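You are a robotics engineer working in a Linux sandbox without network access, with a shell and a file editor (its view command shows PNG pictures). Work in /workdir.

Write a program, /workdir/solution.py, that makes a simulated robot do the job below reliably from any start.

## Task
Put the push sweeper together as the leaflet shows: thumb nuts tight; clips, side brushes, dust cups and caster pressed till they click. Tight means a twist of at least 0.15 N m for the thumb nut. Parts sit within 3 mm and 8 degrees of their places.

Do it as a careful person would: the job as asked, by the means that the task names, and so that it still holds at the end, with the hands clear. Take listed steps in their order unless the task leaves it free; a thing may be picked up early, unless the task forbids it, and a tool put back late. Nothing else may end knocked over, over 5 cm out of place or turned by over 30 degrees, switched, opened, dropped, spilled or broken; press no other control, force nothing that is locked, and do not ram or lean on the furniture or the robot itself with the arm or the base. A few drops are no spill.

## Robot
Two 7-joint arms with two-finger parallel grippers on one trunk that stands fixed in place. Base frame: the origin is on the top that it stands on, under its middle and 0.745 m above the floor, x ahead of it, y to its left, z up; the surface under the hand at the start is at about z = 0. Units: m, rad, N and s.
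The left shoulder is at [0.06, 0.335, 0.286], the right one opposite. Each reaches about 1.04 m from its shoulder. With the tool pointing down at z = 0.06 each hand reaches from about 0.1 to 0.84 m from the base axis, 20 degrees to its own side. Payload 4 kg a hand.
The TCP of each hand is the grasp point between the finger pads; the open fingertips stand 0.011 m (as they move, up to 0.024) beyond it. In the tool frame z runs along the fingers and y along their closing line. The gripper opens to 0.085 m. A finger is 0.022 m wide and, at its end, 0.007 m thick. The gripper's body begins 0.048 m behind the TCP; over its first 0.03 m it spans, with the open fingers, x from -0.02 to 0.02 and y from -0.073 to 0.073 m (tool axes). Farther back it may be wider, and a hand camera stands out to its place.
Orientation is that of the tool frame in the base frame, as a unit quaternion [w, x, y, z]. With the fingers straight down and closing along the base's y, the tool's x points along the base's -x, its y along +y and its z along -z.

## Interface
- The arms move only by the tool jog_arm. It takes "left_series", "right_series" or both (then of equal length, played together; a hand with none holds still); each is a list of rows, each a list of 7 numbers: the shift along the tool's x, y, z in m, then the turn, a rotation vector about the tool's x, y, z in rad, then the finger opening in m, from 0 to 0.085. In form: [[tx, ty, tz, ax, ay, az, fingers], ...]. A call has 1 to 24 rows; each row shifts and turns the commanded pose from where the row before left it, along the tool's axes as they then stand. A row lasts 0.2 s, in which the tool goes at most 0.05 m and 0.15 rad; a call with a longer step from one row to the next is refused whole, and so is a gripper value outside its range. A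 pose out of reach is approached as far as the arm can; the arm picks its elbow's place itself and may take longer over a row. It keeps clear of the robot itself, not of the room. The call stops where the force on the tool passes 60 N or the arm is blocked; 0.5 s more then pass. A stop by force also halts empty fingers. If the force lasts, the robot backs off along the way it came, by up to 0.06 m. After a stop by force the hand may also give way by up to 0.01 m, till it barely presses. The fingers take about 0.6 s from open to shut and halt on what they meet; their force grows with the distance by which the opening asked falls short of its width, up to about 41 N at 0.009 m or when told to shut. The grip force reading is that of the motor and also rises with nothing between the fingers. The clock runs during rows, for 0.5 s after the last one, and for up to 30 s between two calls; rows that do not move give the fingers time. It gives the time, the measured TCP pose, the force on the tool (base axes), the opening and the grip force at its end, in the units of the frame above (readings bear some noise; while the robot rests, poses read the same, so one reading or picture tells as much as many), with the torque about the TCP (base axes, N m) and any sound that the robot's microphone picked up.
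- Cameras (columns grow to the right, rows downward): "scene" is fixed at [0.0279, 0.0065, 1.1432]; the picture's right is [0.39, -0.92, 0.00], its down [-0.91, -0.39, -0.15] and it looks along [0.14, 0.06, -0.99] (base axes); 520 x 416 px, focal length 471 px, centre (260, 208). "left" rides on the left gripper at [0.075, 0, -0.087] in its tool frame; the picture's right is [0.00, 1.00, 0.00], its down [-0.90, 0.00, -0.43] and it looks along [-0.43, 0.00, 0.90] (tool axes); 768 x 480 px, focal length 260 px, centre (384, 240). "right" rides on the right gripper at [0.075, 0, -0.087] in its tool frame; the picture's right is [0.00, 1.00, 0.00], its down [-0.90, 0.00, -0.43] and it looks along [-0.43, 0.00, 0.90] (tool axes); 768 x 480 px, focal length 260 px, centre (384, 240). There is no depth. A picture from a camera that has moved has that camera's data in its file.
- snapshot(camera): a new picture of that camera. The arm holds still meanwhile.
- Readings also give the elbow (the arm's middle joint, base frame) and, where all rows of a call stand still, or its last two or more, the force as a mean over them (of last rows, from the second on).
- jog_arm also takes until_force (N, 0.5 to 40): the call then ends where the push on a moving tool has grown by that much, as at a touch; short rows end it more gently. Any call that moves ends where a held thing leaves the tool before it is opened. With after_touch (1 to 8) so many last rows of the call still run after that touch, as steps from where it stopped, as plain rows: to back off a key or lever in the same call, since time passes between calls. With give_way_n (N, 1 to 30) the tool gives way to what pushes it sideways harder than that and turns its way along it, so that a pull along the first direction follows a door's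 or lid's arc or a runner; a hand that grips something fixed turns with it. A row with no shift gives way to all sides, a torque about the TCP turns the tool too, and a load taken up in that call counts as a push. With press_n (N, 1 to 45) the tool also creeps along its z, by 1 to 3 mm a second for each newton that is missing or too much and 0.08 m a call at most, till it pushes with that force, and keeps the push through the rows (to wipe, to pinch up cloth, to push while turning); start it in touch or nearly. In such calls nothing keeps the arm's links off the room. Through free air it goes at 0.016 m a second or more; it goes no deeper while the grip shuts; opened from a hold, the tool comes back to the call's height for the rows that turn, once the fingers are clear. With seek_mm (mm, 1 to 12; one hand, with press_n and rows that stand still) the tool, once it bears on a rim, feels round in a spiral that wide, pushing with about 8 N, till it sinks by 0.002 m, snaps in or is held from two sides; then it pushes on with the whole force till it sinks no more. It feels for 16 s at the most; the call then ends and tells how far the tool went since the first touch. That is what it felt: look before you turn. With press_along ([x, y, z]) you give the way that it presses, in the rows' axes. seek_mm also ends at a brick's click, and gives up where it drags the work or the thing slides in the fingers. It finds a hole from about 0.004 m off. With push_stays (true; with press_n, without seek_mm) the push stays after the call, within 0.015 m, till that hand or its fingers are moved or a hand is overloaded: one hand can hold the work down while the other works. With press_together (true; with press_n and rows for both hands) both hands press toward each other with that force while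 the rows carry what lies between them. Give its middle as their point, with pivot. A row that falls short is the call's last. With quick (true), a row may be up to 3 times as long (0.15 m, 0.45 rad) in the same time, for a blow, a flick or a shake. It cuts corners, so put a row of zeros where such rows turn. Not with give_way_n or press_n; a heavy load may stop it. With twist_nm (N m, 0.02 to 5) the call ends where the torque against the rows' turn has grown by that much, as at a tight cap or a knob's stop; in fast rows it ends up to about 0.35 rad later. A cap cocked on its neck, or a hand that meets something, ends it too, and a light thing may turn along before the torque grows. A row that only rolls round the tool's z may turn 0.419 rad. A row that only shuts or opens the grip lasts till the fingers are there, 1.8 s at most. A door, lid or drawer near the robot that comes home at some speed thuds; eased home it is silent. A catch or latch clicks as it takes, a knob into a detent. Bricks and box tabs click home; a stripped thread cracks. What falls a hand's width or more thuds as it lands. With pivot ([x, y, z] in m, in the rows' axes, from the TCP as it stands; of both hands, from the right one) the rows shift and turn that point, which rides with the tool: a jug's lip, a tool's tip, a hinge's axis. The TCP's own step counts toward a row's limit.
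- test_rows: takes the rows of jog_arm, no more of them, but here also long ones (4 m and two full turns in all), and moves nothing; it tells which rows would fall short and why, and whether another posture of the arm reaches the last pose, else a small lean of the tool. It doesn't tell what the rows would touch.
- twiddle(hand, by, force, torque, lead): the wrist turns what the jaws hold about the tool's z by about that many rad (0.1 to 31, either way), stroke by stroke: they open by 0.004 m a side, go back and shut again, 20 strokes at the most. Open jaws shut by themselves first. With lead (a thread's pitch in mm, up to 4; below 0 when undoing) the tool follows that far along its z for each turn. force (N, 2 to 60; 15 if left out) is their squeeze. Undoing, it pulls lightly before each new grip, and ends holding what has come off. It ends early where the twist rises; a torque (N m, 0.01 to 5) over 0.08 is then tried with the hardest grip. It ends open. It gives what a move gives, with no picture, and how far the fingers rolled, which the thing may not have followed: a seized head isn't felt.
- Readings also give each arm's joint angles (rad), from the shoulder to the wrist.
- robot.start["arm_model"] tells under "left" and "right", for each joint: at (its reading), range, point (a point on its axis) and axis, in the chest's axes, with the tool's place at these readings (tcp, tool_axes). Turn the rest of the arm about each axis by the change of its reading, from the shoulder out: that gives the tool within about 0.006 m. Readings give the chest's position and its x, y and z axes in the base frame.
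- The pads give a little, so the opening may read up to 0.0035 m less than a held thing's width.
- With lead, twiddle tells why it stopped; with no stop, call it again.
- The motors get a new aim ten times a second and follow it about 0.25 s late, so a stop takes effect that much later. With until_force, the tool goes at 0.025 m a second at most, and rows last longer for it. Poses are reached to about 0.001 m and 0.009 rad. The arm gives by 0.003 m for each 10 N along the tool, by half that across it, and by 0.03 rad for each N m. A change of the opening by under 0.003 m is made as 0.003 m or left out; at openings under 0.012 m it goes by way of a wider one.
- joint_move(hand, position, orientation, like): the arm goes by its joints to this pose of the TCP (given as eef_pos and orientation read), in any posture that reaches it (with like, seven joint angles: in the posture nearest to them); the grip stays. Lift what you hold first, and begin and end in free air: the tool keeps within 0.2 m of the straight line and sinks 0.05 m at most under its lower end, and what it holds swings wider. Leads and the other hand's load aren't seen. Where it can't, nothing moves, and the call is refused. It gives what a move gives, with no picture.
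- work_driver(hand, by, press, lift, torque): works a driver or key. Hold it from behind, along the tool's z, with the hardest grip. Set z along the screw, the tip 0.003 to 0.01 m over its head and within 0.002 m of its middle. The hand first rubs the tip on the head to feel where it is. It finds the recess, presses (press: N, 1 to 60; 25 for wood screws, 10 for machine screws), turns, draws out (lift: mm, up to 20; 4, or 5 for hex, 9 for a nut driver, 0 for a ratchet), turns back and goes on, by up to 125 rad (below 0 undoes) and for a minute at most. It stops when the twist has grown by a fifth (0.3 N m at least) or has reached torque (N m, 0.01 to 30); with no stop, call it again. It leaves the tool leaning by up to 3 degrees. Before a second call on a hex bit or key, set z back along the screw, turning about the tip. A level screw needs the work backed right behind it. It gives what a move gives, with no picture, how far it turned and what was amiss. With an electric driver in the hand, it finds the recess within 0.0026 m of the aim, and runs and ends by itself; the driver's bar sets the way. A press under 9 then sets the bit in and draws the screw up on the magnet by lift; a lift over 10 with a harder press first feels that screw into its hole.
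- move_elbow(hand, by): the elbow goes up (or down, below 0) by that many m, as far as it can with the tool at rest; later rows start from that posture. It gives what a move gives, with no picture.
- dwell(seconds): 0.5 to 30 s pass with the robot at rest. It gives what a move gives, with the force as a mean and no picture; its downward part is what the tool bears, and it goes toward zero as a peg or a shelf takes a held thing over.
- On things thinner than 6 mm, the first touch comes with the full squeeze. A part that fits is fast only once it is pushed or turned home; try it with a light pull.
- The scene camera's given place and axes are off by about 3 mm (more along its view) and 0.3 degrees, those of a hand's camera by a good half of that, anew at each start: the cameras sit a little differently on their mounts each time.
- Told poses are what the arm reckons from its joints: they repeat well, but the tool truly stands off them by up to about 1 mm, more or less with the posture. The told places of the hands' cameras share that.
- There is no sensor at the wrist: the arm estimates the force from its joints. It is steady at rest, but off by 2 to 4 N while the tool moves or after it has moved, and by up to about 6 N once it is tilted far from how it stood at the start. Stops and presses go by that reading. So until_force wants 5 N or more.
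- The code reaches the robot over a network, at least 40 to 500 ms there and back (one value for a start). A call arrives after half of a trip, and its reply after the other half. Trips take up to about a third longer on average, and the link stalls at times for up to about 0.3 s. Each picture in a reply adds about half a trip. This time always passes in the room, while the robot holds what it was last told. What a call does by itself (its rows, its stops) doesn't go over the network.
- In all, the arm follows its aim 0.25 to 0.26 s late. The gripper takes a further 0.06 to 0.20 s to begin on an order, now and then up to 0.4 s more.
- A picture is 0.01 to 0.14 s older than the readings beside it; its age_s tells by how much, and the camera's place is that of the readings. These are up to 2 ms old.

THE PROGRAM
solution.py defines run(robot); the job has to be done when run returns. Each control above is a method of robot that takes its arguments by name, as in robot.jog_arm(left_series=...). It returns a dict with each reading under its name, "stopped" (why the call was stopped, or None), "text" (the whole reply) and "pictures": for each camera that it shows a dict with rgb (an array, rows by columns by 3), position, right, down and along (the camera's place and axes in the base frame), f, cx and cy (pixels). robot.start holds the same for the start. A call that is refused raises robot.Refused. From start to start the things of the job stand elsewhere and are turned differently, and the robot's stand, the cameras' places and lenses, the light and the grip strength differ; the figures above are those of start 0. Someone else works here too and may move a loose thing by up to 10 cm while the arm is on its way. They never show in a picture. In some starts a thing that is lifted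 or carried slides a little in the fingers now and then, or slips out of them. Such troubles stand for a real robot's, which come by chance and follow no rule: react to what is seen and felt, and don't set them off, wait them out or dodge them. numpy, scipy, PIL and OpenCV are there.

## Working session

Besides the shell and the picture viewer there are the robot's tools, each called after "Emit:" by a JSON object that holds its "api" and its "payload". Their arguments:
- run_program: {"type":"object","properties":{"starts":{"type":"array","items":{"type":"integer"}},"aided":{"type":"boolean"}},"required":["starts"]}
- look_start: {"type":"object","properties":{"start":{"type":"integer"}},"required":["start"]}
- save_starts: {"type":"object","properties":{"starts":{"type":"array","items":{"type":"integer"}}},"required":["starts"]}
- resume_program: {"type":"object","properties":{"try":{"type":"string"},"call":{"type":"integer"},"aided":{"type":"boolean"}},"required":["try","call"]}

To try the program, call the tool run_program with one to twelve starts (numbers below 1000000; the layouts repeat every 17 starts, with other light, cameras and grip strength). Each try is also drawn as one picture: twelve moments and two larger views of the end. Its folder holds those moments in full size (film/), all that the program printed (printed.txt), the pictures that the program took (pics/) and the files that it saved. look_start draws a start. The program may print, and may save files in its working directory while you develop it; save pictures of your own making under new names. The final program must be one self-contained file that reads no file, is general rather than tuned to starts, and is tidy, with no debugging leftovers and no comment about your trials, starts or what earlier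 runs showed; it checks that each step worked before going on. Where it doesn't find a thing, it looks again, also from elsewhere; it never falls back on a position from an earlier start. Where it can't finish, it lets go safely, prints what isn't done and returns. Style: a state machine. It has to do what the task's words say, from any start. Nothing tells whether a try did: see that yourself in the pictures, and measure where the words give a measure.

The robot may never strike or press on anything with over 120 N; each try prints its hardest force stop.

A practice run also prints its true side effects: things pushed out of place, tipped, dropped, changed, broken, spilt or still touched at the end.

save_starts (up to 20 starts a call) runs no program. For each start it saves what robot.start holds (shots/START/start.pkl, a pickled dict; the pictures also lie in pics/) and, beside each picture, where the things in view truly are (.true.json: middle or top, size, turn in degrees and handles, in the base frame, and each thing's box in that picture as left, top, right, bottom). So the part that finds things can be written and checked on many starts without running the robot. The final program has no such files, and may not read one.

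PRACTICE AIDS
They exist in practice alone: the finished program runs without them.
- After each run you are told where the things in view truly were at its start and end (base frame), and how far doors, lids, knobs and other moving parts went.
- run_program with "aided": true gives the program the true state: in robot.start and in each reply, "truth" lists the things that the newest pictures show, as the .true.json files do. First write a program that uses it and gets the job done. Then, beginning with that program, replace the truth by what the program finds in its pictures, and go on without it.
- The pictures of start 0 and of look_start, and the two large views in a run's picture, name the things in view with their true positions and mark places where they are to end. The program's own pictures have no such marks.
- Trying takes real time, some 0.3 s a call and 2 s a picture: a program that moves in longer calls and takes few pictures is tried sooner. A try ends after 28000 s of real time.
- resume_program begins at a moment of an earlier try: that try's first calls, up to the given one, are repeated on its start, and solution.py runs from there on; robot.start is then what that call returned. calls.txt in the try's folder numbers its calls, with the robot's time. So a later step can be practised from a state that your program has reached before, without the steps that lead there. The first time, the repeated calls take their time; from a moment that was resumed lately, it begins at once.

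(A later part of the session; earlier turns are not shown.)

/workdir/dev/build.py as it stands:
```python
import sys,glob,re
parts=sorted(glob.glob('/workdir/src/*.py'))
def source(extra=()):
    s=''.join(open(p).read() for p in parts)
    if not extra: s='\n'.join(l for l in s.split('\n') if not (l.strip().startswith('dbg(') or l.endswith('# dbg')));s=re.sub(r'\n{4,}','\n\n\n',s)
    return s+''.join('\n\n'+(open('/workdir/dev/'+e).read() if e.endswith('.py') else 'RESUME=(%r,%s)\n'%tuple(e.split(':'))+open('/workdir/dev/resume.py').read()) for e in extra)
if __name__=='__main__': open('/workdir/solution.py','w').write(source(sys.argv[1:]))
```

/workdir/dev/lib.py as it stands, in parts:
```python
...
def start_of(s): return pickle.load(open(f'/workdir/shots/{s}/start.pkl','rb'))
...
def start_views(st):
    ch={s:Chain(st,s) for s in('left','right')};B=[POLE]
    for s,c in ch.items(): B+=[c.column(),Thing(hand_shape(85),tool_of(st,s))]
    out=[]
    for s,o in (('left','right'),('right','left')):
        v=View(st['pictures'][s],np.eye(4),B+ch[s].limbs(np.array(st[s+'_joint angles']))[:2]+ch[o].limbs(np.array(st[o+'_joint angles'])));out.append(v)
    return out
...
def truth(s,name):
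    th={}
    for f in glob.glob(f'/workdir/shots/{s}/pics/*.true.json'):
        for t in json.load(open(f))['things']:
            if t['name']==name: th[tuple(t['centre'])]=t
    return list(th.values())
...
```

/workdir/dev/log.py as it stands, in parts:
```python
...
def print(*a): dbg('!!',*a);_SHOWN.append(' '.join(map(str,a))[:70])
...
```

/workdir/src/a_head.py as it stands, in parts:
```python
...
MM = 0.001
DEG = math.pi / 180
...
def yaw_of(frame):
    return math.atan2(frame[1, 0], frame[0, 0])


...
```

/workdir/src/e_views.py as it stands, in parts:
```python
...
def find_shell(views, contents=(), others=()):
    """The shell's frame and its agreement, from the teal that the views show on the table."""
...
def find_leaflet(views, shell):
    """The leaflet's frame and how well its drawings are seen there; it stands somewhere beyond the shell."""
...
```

```bash
cd /workdir/dev; sed -n '/^def sweep/,$p' ../src/e_views.py; cat > t47.py <<'EOF'
from lib import *
for s in list(range(17))+[23,34,40,500000,999999]:
    st=start_of(s);vs=start_views(st);t=time.time();f,a=find_shell(vs);l,b=find_leaflet(vs,f);tr=truth(s,'sweeper shell')[0]
    print(s,round(a,2),round(b,2),((f[:2,3]-tr['centre'][:2])/MM).round(1),round((yaw_of(f)/DEG-tr['turn_deg']-90+180)%360-180,1) if 'turn_deg' in tr else (round(yaw_of(f)/DEG,1),tr),round(time.time()-t,1))
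EOF
python t47.py 2>&1 | cut -c1-250
```

```text
def sweep(view, thing, yaws, reach, others=(), about=None):
    """Turns a thing on the table and slides it over the picture by up to reach px; gives its best frame."""
    centre = thing.centre if about is None else np.r_[about[:2], thing.centre[2]]
    span = np.arange(-reach, reach + 1, 1 + reach // 10)
    shifts = np.stack(np.meshgrid(span, span), -1).reshape(-1, 2)
    best, best_frame, outline, outline_yaw = -1, thing.frame, None, math.inf
    for yaw in yaws:
        frame = nudged(thing.frame, np.r_[0, 0, 0, 0, 0, yaw], centre)
        if abs(yaw - outline_yaw) > 20 * DEG:
            outline, outline_yaw = Outline(view, thing.at(frame), others, 300), yaw
        if len(outline) < 8:
            continue
        scores = outline.slid(frame, shifts)
        if scores.max() > best:
            best = scores.max()
            best_frame = shifted(frame, view.on_level(view.project(centre) + shifts[scores.argmax()], centre[2]) - centre)
    return best_frame


def calibrate(views, shell, mount):
    """Finds a camera's seat on its hand, from views of the shell that are turned differently."""
    about = shell.centre
    matrix = np.diag(np.r_[leeway((20, 20, 0.3), (0.15, 0.15, 10)), leeway((3, 3, 3), (0.4, 0.4, 0.4))] ** -2)
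    vector, agreements = np.zeros(12), []
    for view in views:
        guess = sweep(view, shell, np.arange(-2, 2.1) * DEG, 9)
        frame, agreement = max((fit(view, shell.at(shifted(guess, (view.eye - about) * share)), UNCALIBRATED)
                                for share in (-0.015, 0, 0.015)), key=lambda result: result[1])
        gaps, weights, rates = Outline(view, shell.at(frame)).misfit(frame, 2, about)
        weights = weights / (1 + (gaps / 0.6) ** 2) ** 2 * (agreement > 0.35)
        gaps = gaps + rates @ np.r_[shell.at(frame).centre - about, turn_of(frame @ inverse(shell.frame))]
        about_eye, axes = rates[:, 3:] + np.cross(about - view.eye, rates[:, :3]), view.frame[:3, :3]
        rates = np.c_[rates, -rates[:, :3] @ axes, -about_eye @ axes]
        matrix, vector = matrix + rates.T @ (rates * weights[:, None]), vector + rates.T @ (weights * gaps)
    step = np.linalg.solve(matrix, vector)
    frame, mount = nudged(shell.frame, step[:6], about), mount @ nudged(np.eye(4), step[6:], np.zeros(3))
    for view in views:
        view.frame = view.told @ mount
        agreements.append(Outline(view, shell.at(frame)).agreement(frame))
    return mount, flat_pose(*frame[:2, 3], yaw_of(frame)), min(agreements)


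# ---------------------------------------------------------------- finding the shell and the leaflet

def table_grid(step):
    return np.mgrid[-0.4:0.9:step, -0.95:0.95:step, 0:1].reshape(3, -1).T, np.mgrid[-0.4:0.9:step, -0.95:0.95:step].shape[1:]


def find_shell(views, contents=(), others=()):
    """The shell's frame and its agreement, from the teal that the views show on the table."""
    step = 0.006
    cells, size = table_grid(step)
    cells[:, 2] = 0.012
    votes = np.zeros(len(cells), np.float32)
    for view in views:
        shown = np.flatnonzero(view.shows(cells, others))
        pixels = view.project(cells[shown])
        (red, blue), bright = view.sample(view.tint, pixels).T, view.sample(view.bright, pixels)
        is_teal = (red < -0.25) & (blue > red + 0.15) & (blue < 0.15)
        is_table = (np.hypot(red, blue) < 0.12) & (np.abs(bright + 0.2) < 0.45)
        votes[shown] += np.select([is_teal, is_table], [1, -1], 0.2 if contents else -1)
    votes = np.clip(votes, -1, 1).reshape(size)
    around = np.mgrid[-33:34, -33:34].reshape(2, -1).T * step
    best = -math.inf
    for yaw in np.arange(0, 180, 4) * DEG:
        beyond = (np.abs(around @ turn(EZ * yaw)[:2, :2]) - (0.095, 0.137)).max(1).reshape(67, 67)
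        scores = cv2.filter2D(votes, -1, np.float32((beyond < 0) * 2.0 - (beyond < 0.025)))
        if scores.max() > best:
            best, guess = scores.max(), flat_pose(*cells[scores.argmax(), :2], yaw)
    view, results = max(views, key=lambda v: v.shows(apply(guess, SHELL.points[::20])).sum()), []
    for frame in guess @ END_FOR_END:
        for sway, reach in ((15, 29), (6, 9))[not contents:]:
            hiding = [thing.at(frame @ thing.frame) for thing in contents]
            frame = sweep(view, Thing(SHELL, frame), np.arange(-sway, sway + 1, 1.5) * DEG, reach, hiding)
        results.append(refit(view, Thing(SHELL, frame), leeway((5, 5, 0), (0, 0, 2)), ON_TABLE, others=hiding))
    return max(results, key=lambda result: result[1])


def find_leaflet(views, shell):
    """The leaflet's frame and how well its drawings are seen there; it stands somewhere beyond the shell."""
    inked = [(s + ds, y + dy, 0) for s, y in LEAFLET_DRAWINGS for ds in (-8, 8) for dy in (-16, 0, 16)]
    blank = [(s, y, 0) for s in (9, 97, 169, 262, 290) for y in range(-200, 201, 40)]
    blank += [(s, y, 0) for s in (45, 133, 218) for y in (-250, -210, 210, 250)]
    spots = apply(LEAFLET_FACE, np.array(inked + blank) * MM)
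    worth = np.r_[np.ones(len(inked)), np.full(len(blank), -len(inked) / len(blank))]
    colours = []
    for view in views:
        colourful = np.clip((norm(view.tint) - 0.1) / 0.1, 0, 1)
        pixels = np.mgrid[0:PICTURE_SIZE[1]:4, 0:PICTURE_SIZE[0]:4].reshape(2, -1)[::-1].T
        rays = np.insert((pixels - view.middle) / view.focal, 2, 1, 1)
        clear = view.shows(apply(view.frame, 0.25 * rays)).reshape(PICTURE_SIZE[::-1] // 4)
        clear = cv2.resize(clear.astype(np.float32), tuple(PICTURE_SIZE))
        colours.append((cv2.GaussianBlur(colourful, (0, 0), 2) - 0.4) * clear)

    def scores(places, yaw):
        points = places[:, None] + spots @ turn(EZ * yaw).T
        return sum(view.sample(colour, view.project(points)) for view, colour in zip(views, colours)) @ worth

    heading = math.atan2(*shell[1::-1, 3]) if shell[:2, 0] @ shell[:2, 3] < 0 else yaw_of(shell)
    frame = flat_pose(*shell[:2, 3], heading) @ pose((0.27, 0, 0))
    for (depth, width, sway), step in (((0.15, 0.3, 36), 0.015), ((0.02, 0.02, 6), 0.004)):
        places = apply(frame, np.mgrid[-depth:depth:step, -width:width:step, 0:1].reshape(3, -1).T)
        yaws = yaw_of(frame) + np.linspace(-sway, sway, 13) * DEG
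        table = np.array([scores(places, yaw) for yaw in yaws])
        k, j = np.unravel_index(table.argmax(), table.shape)
        frame = flat_pose(*places[j, :2], yaws[k])
    return frame, table.max() / len(inked)
0 0.82 0.69 [ 0.6 -1.5] (-0.2, {'name': 'sweeper shell', 'centre': [0.304, 0.04, 0.023], 'size': [0.274, 0.19, 0.046], 'yaw': -90.0, 'tilt': 0, 'foot_top_z': [0.0, 0.047], 'box': [145, 0, 375, 160]}) 0.8
1 0.68 0.82 [ 2.  -2.5] (2.4, {'name': 'sweeper shell', 'centre': [0.304, -0.167, 0.023], 'size': [0.274, 0.19, 0.046], 'yaw': -88.0, 'tilt': 0, 'foot_top_z': [0.0, 0.047], 'box': [114, 0, 367, 60]}) 0.7
2 0.86 0.59 [-0.5 -1.7] (0.1, {'name': 'sweeper shell', 'centre': [0.304, 0.146, 0.023], 'size': [0.274, 0.19, 0.046], 'yaw': -90.0, 'tilt': 0, 'foot_top_z': [0.0, 0.047], 'box': [183, 27, 402, 184]}) 0.9
3 0.84 0.71 [ 2.8 -0.6] (-1.9, {'name': 'sweeper shell', 'centre': [0.296, -0.054, 0.023], 'size': [0.274, 0.19, 0.046], 'yaw': -92.0, 'tilt': 0, 'foot_top_z': [0.0, 0.047], 'box': [172, 30, 390, 190]}) 0.8
4 0.75 0.44 [-0.1  1.9] (3.0, {'name': 'sweeper shell', 'centre': [0.268, -0.048, 0.023], 'size': [0.274, 0.19, 0.046], 'yaw': -87.0, 'tilt': 0, 'foot_top_z': [0.0, 0.047], 'box': [125, 0, 423, 104]}) 0.7
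5 0.85 0.73 [1.4 1.9] (-0.2, {'name': 'sweeper shell', 'centre': [0.294, 0.05, 0.023], 'size': [0.274, 0.19, 0.046], 'yaw': -90.0, 'tilt': 0, 'foot_top_z': [0.0, 0.047], 'box': [137, 0, 411, 147]}) 0.8
6 0.6 0.63 [ 1.  -2.2] (42.4, {'name': 'sweeper shell', 'centre': [0.249, -0.13, 0.023], 'size': [0.274, 0.19, 0.046], 'yaw': -48.0, 'tilt': 0, 'foot_top_z': [0.0, 0.047], 'box': [134, 0, 269, 65]}) 0.7
7 0.8 0.64 [-2.8 -0.7] (-1.0, {'name': 'sweeper shell', 'centre': [0.25, 0.113, 0.023], 'size': [0.274, 0.19, 0.046], 'yaw': -91.0, 'tilt': 0, 'foot_top_z': [0.0, 0.047], 'box': [196, 0, 450, 113]}) 0.8
8 0.76 0.76 [1.5 2.4] (-0.1, {'name': 'sweeper shell', 'centre': [0.244, 0.1, 0.023], 'size': [0.274, 0.19, 0.046], 'yaw': -90.0, 'tilt': 0, 'foot_top_z': [0.0, 0.047], 'box': [211, 0, 459, 102]}) 0.7
9 0.74 0.77 [ 1.9 -3.1] (0.8, {'name': 'sweeper shell', 'centre': [0.297, -0.055, 0.023], 'size': [0.274, 0.19, 0.046], 'yaw': -89.0, 'tilt': 0, 'foot_top_z': [0.0, 0.047], 'box': [188, 0, 429, 54]}) 0.7
10 0.62 0.76 [-0.1 -3. ] (0.4, {'name': 'sweeper shell', 'centre': [0.294, -0.15, 0.023], 'size': [0.274, 0.19, 0.046], 'yaw': -90.0, 'tilt': 0, 'foot_top_z': [0.0, 0.047], 'box': [128, 0, 360, 51]}) 0.7
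11 0.89 0.75 [0.5 1.4] (-0.1, {'name': 'sweeper shell', 'centre': [0.244, -0.1, 0.023], 'size': [0.274, 0.19, 0.046], 'yaw': -90.0, 'tilt': 0, 'foot_top_z': [0.0, 0.047], 'box': [227, 0, 404, 1]}) 0.7
12 0.59 0.57 [2.8 2.6] (-0.4, {'name': 'sweeper shell', 'centre': [0.289, -0.072, 0.023], 'size': [0.274, 0.19, 0.046], 'yaw': -90.0, 'tilt': 0, 'foot_top_z': [0.0, 0.047], 'box': [137, 0, 428, 119]}) 0.7
13 0.68 0.69 [0.7 1.1] (-0.7, {'name': 'sweeper shell', 'centre': [0.258, 0.137, 0.023], 'size': [0.274, 0.19, 0.046], 'yaw': -90.0, 'tilt': 0, 'foot_top_z': [0.0, 0.047], 'box': [70, 0, 318, 138]}) 0.7
14 0.85 0.45 [0.6 2.3] (-0.2, {'name': 'sweeper shell', 'centre': [0.303, -0.136, 0.023], 'size': [0.274, 0.19, 0.046], 'yaw': -90.0, 'tilt': 0, 'foot_top_z': [0.0, 0.047], 'box': [164, 17, 420, 198]}) 0.7
15 0.6 0.47 [-0.7  1.8] (3.0, {'name': 'sweeper shell', 'centre': [0.29, -0.252, 0.023], 'size': [0.274, 0.19, 0.046], 'yaw': -87.0, 'tilt': 0, 'foot_top_z': [0.0, 0.047], 'box': [38, 0, 332, 195]}) 0.7
16 0.84 0.7 [-4.6 -0.5] (-1.0, {'name': 'sweeper shell', 'centre': [0.3, -0.144, 0.023], 'size': [0.274, 0.19, 0.046], 'yaw': -91.0, 'tilt': 0, 'foot_top_z': [0.0, 0.047], 'box': [141, 0, 403, 47]}) 0.7
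23 0.83 0.48 [ 0.7 -4.8] (42.2, {'name': 'sweeper shell', 'centre': [0.249, -0.13, 0.023], 'size': [0.274, 0.19, 0.046], 'yaw': -48.0, 'tilt': 0, 'foot_top_z': [0.0, 0.047], 'box': [151, 0, 277, 60]}) 0.7
34 0.74 0.67 [ 2.6 -2.4] (-0.2, {'name': 'sweeper shell', 'centre': [0.304, 0.04, 0.023], 'size': [0.274, 0.19, 0.046], 'yaw': -90.0, 'tilt': 0, 'foot_top_z': [0.0, 0.047], 'box': [138, 0, 375, 161]}) 0.8
40 0.83 0.55 [ 2.8 -0.6] (42.3, {'name': 'sweeper shell', 'centre': [0.249, -0.13, 0.023], 'size': [0.274, 0.19, 0.046], 'yaw': -48.0, 'tilt': 0, 'foot_top_z': [0.0, 0.047], 'box': [102, 0, 406, 206]}) 0.7
500000 0.69 0.74 [-0.8  1.8] (-0.5, {'name': 'sweeper shell', 'centre': [0.258, 0.137, 0.023], 'size': [0.274, 0.19, 0.046], 'yaw': -90.0, 'tilt': 0, 'foot_top_z': [0.0, 0.047], 'box': [101, 0, 350, 106]}) 0.7
999999 0.68 0.78 [-3.1 -0.8] (0.0, {'name': 'sweeper shell', 'centre': [0.244, 0.1, 0.023], 'size': [0.274, 0.19, 0.046], 'yaw': -90.0, 'tilt': 0, 'foot_top_z': [0.0, 0.047], 'box': [215, 0, 450, 100]}) 0.8
```

```bash
cd /workdir && python dev/build.py log.py && wc -l solution.py src/*
```

```text
  2685 solution.py
    91 src/a_head.py
   163 src/b_solids.py
    94 src/c_shapes.py
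   123 src/d_robot.py
   323 src/e_views.py
   213 src/f_kinds.py
   293 src/g_finder.py
   360 src/h_motion.py
   209 src/i_plan.py
   255 src/j_scout.py
   529 src/k_job.py
  5338 total
```

```bash
cd /workdir && cat src/k_job.py
```

```text
# ---------------------------------------------------------------- the job

class State(Enum):
    GET_BEARINGS = auto()
    SURVEY = auto()
    CHOOSE = auto()
    SEARCH = auto()
    APPROACH = auto()
    GRASP = auto()
    SET_ASIDE = auto()
    ALIGN = auto()
    INSERT = auto()
    START_THREAD = auto()
    SCREW_DOWN = auto()
    TIGHTEN = auto()
    RELEASE = auto()
    CHECK = auto()
    PRESS = auto()
    RECORD = auto()
    RECOVER = auto()
    FIND_SHELL = auto()
    GIVE_UP = auto()
    CLEAR_HANDS = auto()
    DONE = auto()


PATIENCE = 70                   # rounds of the state machine that one part may take
AIMS = np.array([(0, 0), (0, 0), (0.8, 0), (-0.8, 0), (0, 0.8), (0, -0.8), (1.7, 0), (-1.7, 0), (1, 1.5), (-1, -1.5),
                 (1, -1.5), (-1, 1.5), (2.7, 0), (-2.7, 0)]) * MM        # along and across the pads
PITCH, NEARLY_DOWN, NUDGE, TIGHT = 1.0 * MM, 0.4 * MM, 0.075, 0.21


def off(a, b):  # dbg
    d = inverse(b) @ a  # dbg
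    return f'{(d[:3, 3] / MM).round(2)} {(turn_of(d) / DEG).round(1)}'  # dbg


class Job:
    """The state machine: each state is the method of the same name, and returns the next state."""

    def __init__(self, robot):
        self.robot, self.room = robot, Room()
        self.arms = left, right = Arm(robot, "left", self.room), Arm(robot, "right", self.room)
        left.other, right.other = right, left
        self.scout, self.planner = Scout(self.room, self.arms), Planner(self.room, self.arms)
        self.begin_afresh()

    def begin_afresh(self):
        """Forgets what concerned only the part just fitted."""
        self.plan, self.setback, self.staged = None, None, False
        self.rounds, self.troubles = 0, 0
        self.last_place, self.leads = None, []
        self.is_placed = self.is_tight = self.room.heard_click = False
        self.rejections = 0                             # of the way in which the part sits, since it was last taken

    def run(self, state=State.GET_BEARINGS):
        while state is not State.DONE:
            dbg(state.name, self.arms[0].reading['time'])
            try:
                state = getattr(self, state.name.lower())()
            except Setback as setback:
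                print(f"{state.name}: {setback}")
                self.setback, self.troubles, self.rounds = setback, self.troubles + 1, self.rounds + 2
                state = State.RECOVER if self.rounds < PATIENCE + 12 else State.GIVE_UP
        left = [f"{kind.name} ({len(self.room.open_places[kind])})" for kind in self.room.wanted]
        print("not done: " + ", ".join(left) if left else "the sweeper is put together")

    @property
    def arm(self):
        return self.plan.arm

    @property
    def kind(self):
        return self.plan.part.kind

    @property
    def placed(self):
        """The part as it will be at the end of its trip."""
        plan = self.plan
        return Part(plan.part.shape, plan.goal if plan.place is None else self.room.shell.frame @ plan.goal, self.kind)

    def seat(self, above=0.0):
        """The tool's pose when the part is so far above the end of its trip."""
        return shifted(self.placed.frame @ self.plan.grasp, EZ * above)

    def gap(self):
        return self.arm.tool[2, 3] - self.seat()[2, 3]

    def sits(self, part, place):
        height = part and part.height_over(self.room.shell.frame @ place)
        return height is not None and height < part.kind.headroom

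    # ---- finding things

    def get_bearings(self):
        room = self.room
        for arm in self.arms:
            centres, radii = arm.chain.beads(arm.posture[None], FULL_OPEN)
            room.widen(centres[0], radii)
            room.widen(arm.chain.shoulder, 0.1)
        room.widen(np.zeros(3), 0.2)
        if self.troubles:
            for arm in self.arms:
                arm.slide(arm.aim @ spun(EY * 0.15 * self.troubles * (-1) ** self.troubles))
        views = [arm.look() for arm in self.arms]
        shell, agreement = find_shell(views)
        leaflet, legibility = find_leaflet(views, shell)
        dbg('  bearings', round(agreement, 2), round(legibility, 2))
        if agreement < 0.2:
            raise Setback("the shell is not in sight")
        room.shell, room.leaflet = Thing(SHELL, shell), Thing(LEAFLET, leaflet)
        room.widen(room.leaflet.corners, 0)
        self.scout.stake_out(room.shell, ELBOW_ROOM)
        self.scout.doubt(room.shell.centre, 0.5)
        for arm in self.arms:
            arm.slide(shifted(arm.aim, EZ * (0.38 - arm.aim[2, 3])), 0.03)
        return State.SURVEY

    def survey(self):
        room, scout = self.room, self.scout
        for arm in self.arms:
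            if not arm.calibrated:
                for view in scout.calibrate(arm):
                    scout.notice(view)
                for _ in range(3):
                    scout.look_round([arm])
        for _ in range(6):
            if all(sum(part.kind is kind and part.evidence > 0.2 for part in room.loose) >= len(kind.places) for kind in KINDS):
                break
            scout.look_round()
        scout.surroundings = LEAST_ROOM
        dbg([(p.kind.name, round(p.evidence, 2)) for p in sorted(self.room.parts, key=lambda p: KINDS.index(p.kind))])
        return State.CHOOSE

    def choose(self):
        room, self.plan, self.is_placed, self.room.dared = self.room, None, False, 0.0
        self.rounds += 1
        if not room.wanted or self.rounds > PATIENCE:
            return State.CLEAR_HANDS
        kind = room.wanted[0]
        places = room.open_places[kind]
        parts = sorted((part for part in room.loose if part.kind is kind and part.is_sure),
                       key=lambda part: -part.trust - max(part.evidence, part.studied))[:len(places)]
        if len(parts) < len(places):
            return State.SEARCH
        for part in parts:
            if not part.studied and (kind is CASTER or not part.is_upright or self.troubles > 1):
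                self.scout.study(part)
                return State.CHOOSE
        parts, may_stage = [part for part in parts if room.is_in_shell(part.centre)][:1] or parts, not self.staged
        for part, place in itertools.product(parts, places):
            if self.sits(part, place):
                parts, places, may_stage = [part], [place], False
        self.plan, self.leads = self.planner.best(parts, places, may_stage), []
        if self.plan is None or self.plan.cost > 5:
            for part in parts:
                self.scout.stake_out(part, ELBOW_ROOM)
            self.plan = self.planner.best(parts, places, may_stage)
        while self.plan is None and room.dared < 0.04:
            room.dared += 0.015
            self.plan = self.planner.best(parts, places, may_stage)
        if self.plan is None:
            for part in parts:
                part.studied = False
            raise Setback(f"no grasp on the {kind.name} can be reached")
        dbg('PLAN', kind.name, self.plan.arm.side, round(self.plan.cost, 2), 'staged' if self.plan.place is None else self.plan.place[:3, 3], self.plan.part.centre.round(3), 'w', round(self.plan.width / MM, 1), 'lean', round(math.acos(np.clip(-(self.plan.part.frame @ self.plan.grasp)[2, 2], -1, 1)) / DEG), round(math.acos(np.clip(-self.seat()[2, 2], -1, 1)) / DEG))
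        return State.APPROACH

    def search(self):
        """One step in the search for a part: at doubtful sightings, where it last was, then everywhere."""
        room, scout, kind, last = self.room, self.scout, self.room.wanted[0], self.last_place
        unsure = [part for part in room.loose if part.kind is kind and not part.is_sure
                  and not any(other.kind is kind and other.overlaps(part) for other in scout.dismissed)]
        likely = [part for part in unsure if part.evidence > 0.12 or len(self.leads) == 1]
        if likely:
            scout.study(max(likely, key=lambda part: part.evidence))
            return State.CHOOSE
        if not self.leads:
            if last is not None:
                scout.doubt(last, 0.15)
                self.leads += [scout.look_round] * (0 if room.is_in_shell(last, 0.02) else 2)
                self.leads += [partial(scout.rummage, kind, last, 0.08)]
            self.leads += [scout.look_round] * 3 + [partial(scout.rummage, kind, room.shell.centre, 0.14)]
            self.leads += [partial(scout.doubt, room.shell.centre, 0.7)] + [scout.look_round] * 8 + [scout.dismissed.clear]
        self.leads.pop(0)()
        return State.CHOOSE

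    # ---- taking a part

    def approach(self):
        arm, part, planned = self.arm, self.plan.part, self.plan.part.frame
        hover = backed_off(planned @ self.plan.grasp, rise_of(part))
        arm.other.park([hover, self.seat(0.05)])
        arm.grip = FULL_OPEN
        arm.travel(hover)
        arm.set_grip(FULL_OPEN)
        self.last_place = part.centre
        if self.plan.place is not None and self.sits(part, self.plan.place) and (self.rejections < 2 or self.kind.threaded):
            self.room.parts.remove(part)
            return State.RELEASE
        score = self.scout.notice(arm.look()).get(part, 0)
        if not part.studied and score < part.kind.doubt + 0.1:
            part.evidence = min(part.evidence, 0.3)
        is_there = part in self.room.parts and part.is_sure
        dbg('  seen', round(score, 2), is_there, off(part.frame, planned))
        is_as_planned = norm(apply(planned, part.shape.centre) - part.centre) < 0.012 and (
            norm(turn_of(part.frame @ inverse(planned))) < 20 * DEG)
        return State.GRASP if is_there and is_as_planned and self.planner.can_take(self.plan) else State.CHOOSE

    def grasp(self):
        plan, arm, part, room = self.plan, self.arm, self.plan.part, self.room
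        arm.grip = min(plan.width + 2 * plan.play, FULL_OPEN)
        arm.slide(backed_off(part.frame @ plan.grasp, 0.03))
        free = leeway((1, 1, 1), (3, 3, 3)) if part.askew else leeway((20, 20, 0.4), (0, 0, 20))
        frame, agreement = refit(arm.look(), part, leeway((3, 3, 0), (0, 0, 3)) * (not part.askew), free,
                                 others=[room.shell] + room.fitted)
        dbg('  close', round(agreement, 2), off(frame, part.frame))
        part.evidence, part.studied = 0.3, False
        if agreement < 0.45 * part.score:
            raise Setback(f"the {part.kind.name} is no longer where it was")
        target = frame @ plan.grasp
        if not arm.sink(target, unit((backed_off(target, 1) - target)[:3, 3])):
            raise Setback(f"the fingers met something on their way to the {part.kind.name}")
        arm.set_grip(0)
        missed = inverse(arm.tool) @ target
        dbg('  width', round(arm.opening / MM, 1), 'missed', off(target, arm.tool), arm.force)
        if abs(arm.opening - plan.width) > 2 * MM + 0.03 * plan.width:
            raise Setback(f"the fingers don't find the {part.kind.name} as it was seen")
        plan.grasp = plan.grasp @ inverse(pose(missed[:3, 3] * (1, 0, 1), turn(turn_of(missed) * EY)))
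        room.parts.remove(part)
        room.stands += [part.stand] * bool(part.stand)
        arm.load, plan.width = Part(part.shape, inverse(plan.grasp), part.kind), arm.opening
        room.heard_click, self.rejections = False, 0
        arm.slide(shifted(arm.aim, EZ * rise_of(part)))
        return State.SET_ASIDE if plan.place is None else State.ALIGN

    def follow_load(self, view):
        """Takes note of how the part lies between the pads; tells whether it has slid or turned there."""
        arm, tool = self.arm, view.told @ inverse(CAMERA)
        load, axes = arm.load.at(tool @ arm.load.frame), arm.level_axes
        outline = Outline(view, load)
        stayed = outline.agreement(settle([outline], load, leeway((0.4, 0.4, 0.7), (0.5, 1, 1)), axes, (3, 2, 2)))
        choices = [refit(view, load, leeway((along, 0, down), (0, 14, 0)),
                         leeway((along + 0.3, 0.4, down + 0.3), (0.5, 8, 1)), axes) for along, down in ((0, 8), (5, 0))]
        choices = [(agreement - 0.06 * order, frame) for order, (frame, agreement) in enumerate(choices)
                   if load.at(frame).centre[2] < load.centre[2] + MM]
        agreement, frame = max(choices, key=lambda choice: choice[0], default=(0, load.frame))
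        shift, twist = load.offset_from(frame)
        has_slid = agreement > max(stayed + 0.18, 0.5) and (shift > 1.2 * MM or twist > 3 * DEG)
        dbg('  load', round(stayed, 2), round(agreement, 2), ((load.at(frame).centre - load.centre) @ axes / MM).round(1), round(twist / DEG, 1), round(arm.opening / MM, 1), 'SLID' * int(has_slid))
        load = load.at(frame) if has_slid else load
        if load.shape.radius > 0.04:        # a long part shows even how it has settled
            frame, agreement = fit(view, load, leeway((1.5, 0.5, 2), (1, 3, 1.5)), axes)
            dbg('  settled', round(agreement, 2), ((load.at(frame).centre - load.centre) @ axes / MM).round(1), (turn_of(frame @ inverse(load.frame)) @ axes / DEG).round(1))
            load = load.at(frame) if agreement > 0.62 else load
        arm.load.frame = inverse(tool) @ load.frame
        self.plan.grasp = inverse(arm.load.frame)
        return has_slid

    def carry_on(self, places):
        """Finds a new goal for the part in the fingers."""
        plan = self.planner.onward(self.plan, places)
        self.plan = plan or replace(self.plan, goal=self.plan.part.frame, place=None)
        return State.SET_ASIDE if self.plan.place is None else State.ALIGN

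    def set_aside(self):
        arm, part = self.arm, self.placed
        arm.other.park([arm.tool, self.seat(0.05)])
        arm.travel(self.seat(rise_of(part)))
        view = arm.look()
        has_slid = self.follow_load(view)
        self.scout.notice(view, [arm.carried])
        if self.rounds < PATIENCE and (has_slid or any(other.overlaps(part) for other in self.room.loose if other.is_sure)):
            self.rounds += 4
            return self.carry_on([])
        arm.slide(self.seat(0.015))
        arm.sink(self.seat(0.5 * MM))
        part.evidence, self.last_place, self.staged = 0.25, part.centre, True
        self.room.parts.append(part)
        self.let_go(WIDE_PLAY)
        self.scout.notice(arm.look())
        return State.CHOOSE

    def let_go(self, play):
        arm = self.arm
        arm.load = None
        arm.set_grip(max(arm.opening, self.plan.width + 2 * play))
        arm.slide(backed_off(arm.aim, max(CARRY_HEIGHT + 0.025 - arm.aim[2, 3], 0.03)), 0.008)
        arm.set_grip(FULL_OPEN)

    # ---- fitting it

    def sight(self):
        """Looks at the shell and the held part; tells whether either is far from where it was taken to be."""
        view, before = self.arm.look(), self.seat()
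        self.follow_load(view)
        self.scout.track_shell(view, [self.arm.carried])
        dbg('  seat', off(self.seat(), before))
        return norm(self.seat()[:3, 3] - before[:3, 3]) > 0.012 or norm(turn_of(self.seat() @ inverse(before))) > 5 * DEG

    def align(self):
        if self.carry_on([self.plan.place]) is State.SET_ASIDE:
            return State.SET_ASIDE
        arm, high = self.arm, rise_of(self.placed)
        arm.other.park([arm.tool, self.seat(0.05)])
        arm.travel(self.seat(high))
        if not self.sight():
            arm.slide(self.seat(self.kind.entry + 4 * MM))
            if not self.sight():
                return State.INSERT
            arm.slide(shifted(arm.aim, EZ * (high - self.gap())))
        self.rounds += 4
        return State.ALIGN if self.rounds < PATIENCE else self.carry_on([])

    def insert(self):
        arm, kind = self.arm, self.kind
        low = kind.entry - 3 * MM if kind is NUT else 0.5 * MM
        for attempt, aim in enumerate(AIMS @ arm.level_axes.T[:2]):
            if attempt:
                arm.slide(shifted(arm.aim, EZ * (kind.entry + 4 * MM - self.gap())), 4 * MM)
                self.sight()
                arm.slide(shifted(self.seat(kind.entry + 3 * MM), aim), 4 * MM)
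            enough = min((2.2 + 0.4 * attempt + 1.3 * kind.clicks) * MM, kind.entry / 2)
            enough = kind.entry + 1.2 * MM if kind is NUT else enough
            target = shifted(self.seat(low), aim)
            arm.sink(target)
            for share in (0.25, -0.25, 0.5) * kind.meshes:
                if enough < self.gap() < kind.entry - 4 * MM:
                    arm.sink(nudged(target, np.r_[0, 0, 0, EZ * share * kind.period], self.placed.centre))
            dbg('  insert', attempt, 'gap', round(self.gap() / MM, 1), ((arm.tool[:3, 3] - self.seat()[:3, 3]) @ self.room.shell.frame[:3, :2] / MM).round(1), arm.force)
            if self.gap() < enough:
                break
        else:
            raise Setback(f"the {kind.name} doesn't go into its place")
        self.is_placed = True
        for force in (18, 30) * kind.clicks:
            if not self.room.heard_click:
                arm.push_down(force)
                dbg('  push', force, 'gap', round(self.gap() / MM, 1), arm.force, self.room.heard_click)
        return State.START_THREAD if kind is NUT else State.RELEASE

    def start_thread(self):
        arm = self.arm
        arm.push_down(8, np.tile(np.r_[0, 0, 0, EZ * STROKE / 16], (16, 1)))
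        dbg('  started', round(self.gap() / MM, 1), arm.force, round(arm.twist, 3))
        return State.RELEASE

    def height_of_nut(self):
        """How far the nut between the open fingers stands above its seat, as the camera sees it."""
        view = self.arm.look()
        before = self.seat()  # dbg
        self.scout.track_shell(view, [self.placed])
        nut = self.scout.at_place(self.placed, [view])
        dbg('  gap', round(self.gap() / MM, 1), 'shell yaw', round(yaw_of(self.room.shell.frame) / DEG, 1), off(self.seat(), before), self.arm.posture.round(2))
        if nut is None:
            raise Setback("the thumb nut is not on its stud")
        return nut.height_over(self.placed.frame)

    def grip_nut(self, height, depth):
        """Takes the nut at the beginning of a stroke, and bears down on it as far as the arm gives by that depth."""
        arm = self.arm
        arm.slide(self.seat(height))
        arm.set_grip(0)
        if abs(arm.opening - self.plan.width) > 2.5 * MM:
            raise Setback("the fingers don't find the thumb nut")
        arm.step(shifted(arm.aim, -EZ * depth), 2 * MM)

    def free_nut(self):
        arm = self.arm
        arm.step(shifted(arm.aim, EZ * (arm.tool[2, 3] - arm.aim[2, 3])), 2 * MM)
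        arm.set_grip(self.plan.width + 2 * WIDE_PLAY)

    def screw_down(self):
        arm, lead, midway = self.arm, PITCH * STROKE / math.tau, spun(EZ * STROKE / 2)
        arm.other.park([self.seat(0.05) @ midway])
        arm.travel(self.seat(0.05) @ midway)
        arm.grip = self.plan.width + 2 * WIDE_PLAY
        arm.slide(self.seat(NUT.entry + 4 * MM) @ midway)
        for _ in range(10):
            levels = np.arange(self.height_of_nut(), NEARLY_DOWN + lead, -lead)[:3]
            if not len(levels):
                return State.TIGHTEN
            for level in levels:
                self.grip_nut(level, 2 * MM)
                is_stiff = arm.roll(STROKE, 0.2, PITCH, twist_nm=0.35)
                dbg('  stroke', is_stiff, round(arm.twist, 2), arm.force) if is_stiff else 0
                self.free_nut()
                if is_stiff:
                    break
        raise Setback("the thumb nut doesn't run down its thread")

    def turn_against_twist(self, idle):
        """One short stroke, bearing down to hold the shell; gives the turn after which the nut felt tight, if it did."""
        arm, twists, before = self.arm, [], self.room.shell.frame
        self.grip_nut(0, 7 * MM)
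        while len(twists) < 3 or len(twists) < 14 and np.mean(twists[-3:]) < TIGHT:
            arm.roll(NUDGE, NUDGE)
            twists.append(arm.twist - idle)
        dbg('  twists', np.round(twists, 2), arm.force, off(arm.tool, self.seat()))
        self.free_nut()
        is_down = self.height_of_nut() < 0.8 * MM
        dragged = norm(turn_of(self.room.shell.frame @ inverse(before)))
        if is_down and (np.mean(twists[-3:]) >= TIGHT or dragged > 5 * DEG):
            return len(twists) * NUDGE - dragged
        return math.inf

    def tighten(self):
        """The twist is read against that of an empty stroke. A tight nut resists again as soon as it is taken anew."""
        arm, idle, has_resisted = self.arm, [], False
        arm.slide(self.seat(MM))
        for _ in range(9):
            arm.roll(1.5 * NUDGE, 2 * NUDGE)
            idle.append(arm.twist)
        dbg('  idle', np.round(idle, 2))
        for _ in range(12):
            free_turn = self.turn_against_twist(np.mean(idle))
            if has_resisted and free_turn < 30 * DEG:
                self.is_tight = True
                return State.RELEASE
            has_resisted = math.isfinite(free_turn)
        raise Setback("the thumb nut doesn't get tight")

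    def release(self):
        self.is_placed = True
        self.let_go(CLOSE_PLAY)
        return State.CHECK

    def check(self):
        scout, kind, view = self.scout, self.kind, self.arm.look()
        scout.track_shell(view, [self.placed])
        self.last_place, found = self.placed.centre, scout.at_place(self.placed, [view])
        if self.is_tight or kind.clicks and self.room.heard_click:
            return State.RECORD
        if not self.sits(found, self.plan.place):
            views = scout.views_of(self.placed.centre, 0.7 * self.placed.shape.radius)
            found = scout.at_place(self.placed, views)
        if not self.sits(found, self.plan.place):
            return self.reject(found, f"the {kind.name} doesn't sit in its place")
        return State.SCREW_DOWN if kind is NUT else State.PRESS if kind.clicks else State.RECORD

    def reject(self, part, reason):
        """The part counts as loose again, and is looked for if it wasn't seen."""
        print(reason)
        self.room.parts += [part] * bool(part)
        self.rejections, self.troubles, self.rounds = self.rejections + 1, self.troubles + 1, self.rounds + 2
        return State.CHOOSE

    def press(self):
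        arm, tool = self.arm, self.planner.pressing(self.arm, self.placed)
        if tool is not None:
            arm.other.park([tool])
            arm.travel(shifted(tool, EZ * 0.04))
            arm.set_grip(0)
            arm.slide(shifted(tool, EZ * 0.01))
            arm.sink(tool)
            for force in (25, 35, 45):
                if not self.room.heard_click:
                    arm.push_down(force)
                    dbg('  press', force, off(arm.tool, tool), arm.force, self.room.heard_click)
            arm.slide(shifted(tool, EZ * 0.04))
            arm.set_grip(FULL_OPEN)
        if self.room.heard_click:
            return State.RECORD
        return self.reject(replace(self.placed, evidence=0.25), f"the {self.kind.name} doesn't click")

    def record(self):
        plan, room = self.plan, self.room
        room.parts.append(Part(plan.part.shape, plan.goal, self.kind, fitted=True))
        room.open_places[self.kind] = [place for place in room.open_places[self.kind] if place is not plan.place]
        self.begin_afresh()
        return State.CHOOSE

    # ---- setbacks, and the end

    def recover(self):
        """Frees the hand from where the setback left it."""
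        if self.room.shell is None:
            return State.GET_BEARINGS
        if self.plan:
            arm = self.arm
            if isinstance(self.setback, Slip):
                self.last_place = apply(arm.tool, apply(inverse(self.plan.grasp), self.kind.shape.centre))
                self.is_placed |= self.plan.place is not None and norm((self.last_place - self.placed.centre)[:2]) < 4 * MM
            elif not self.scout.has_lost_shell:
                self.planner.shun(arm, arm.tool)
            self.is_placed |= bool(self.kind.clicks and arm.load and self.room.heard_click)
            if arm.load and not self.is_placed:
                arm.step(shifted(arm.aim, EZ * max(CARRY_HEIGHT - arm.carried.corners[:, 2].min(), 0)), 8 * MM)
            else:
                self.let_go(CLOSE_PLAY if self.is_placed else self.plan.play)
        return State.FIND_SHELL if self.scout.has_lost_shell else self.take_up_again([])

    def find_shell(self):
        self.scout.find_shell_again()
        return self.take_up_again([self.plan.place] if self.plan and self.plan.place is not None else [])

    def take_up_again(self, places):
        """The state in which the work goes on after a setback; a part in the fingers may go to these places."""
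        if self.is_placed:
            return State.CHECK
        if self.plan and self.arm.load:
            return self.carry_on(places)
        if self.plan:
            self.scout.notice(self.arm.look())
        return State.CHOOSE if all(arm.calibrated for arm in self.arms) or self.rounds > PATIENCE else State.SURVEY

    def give_up(self):
        """Sets down what is still held, straight below where it is, and lifts the open hands."""
        for arm in self.arms:
            with suppress(Setback):
                if arm.load:
                    arm.sink(shifted(arm.aim, -EZ * arm.carried.corners[:, 2].min()))
            arm.load = None
            with suppress(Setback):
                arm.set_grip(arm.opening + 2 * CLOSE_PLAY)
                arm.step(backed_off(arm.aim, max(0.15 - arm.aim[2, 3], 0)), 8 * MM)
        return State.CLEAR_HANDS

    def clear_hands(self):
        for arm in self.arms:
            with suppress(Setback):
                arm.park()
        return State.DONE


def run(robot):
    Job(robot).run()
```

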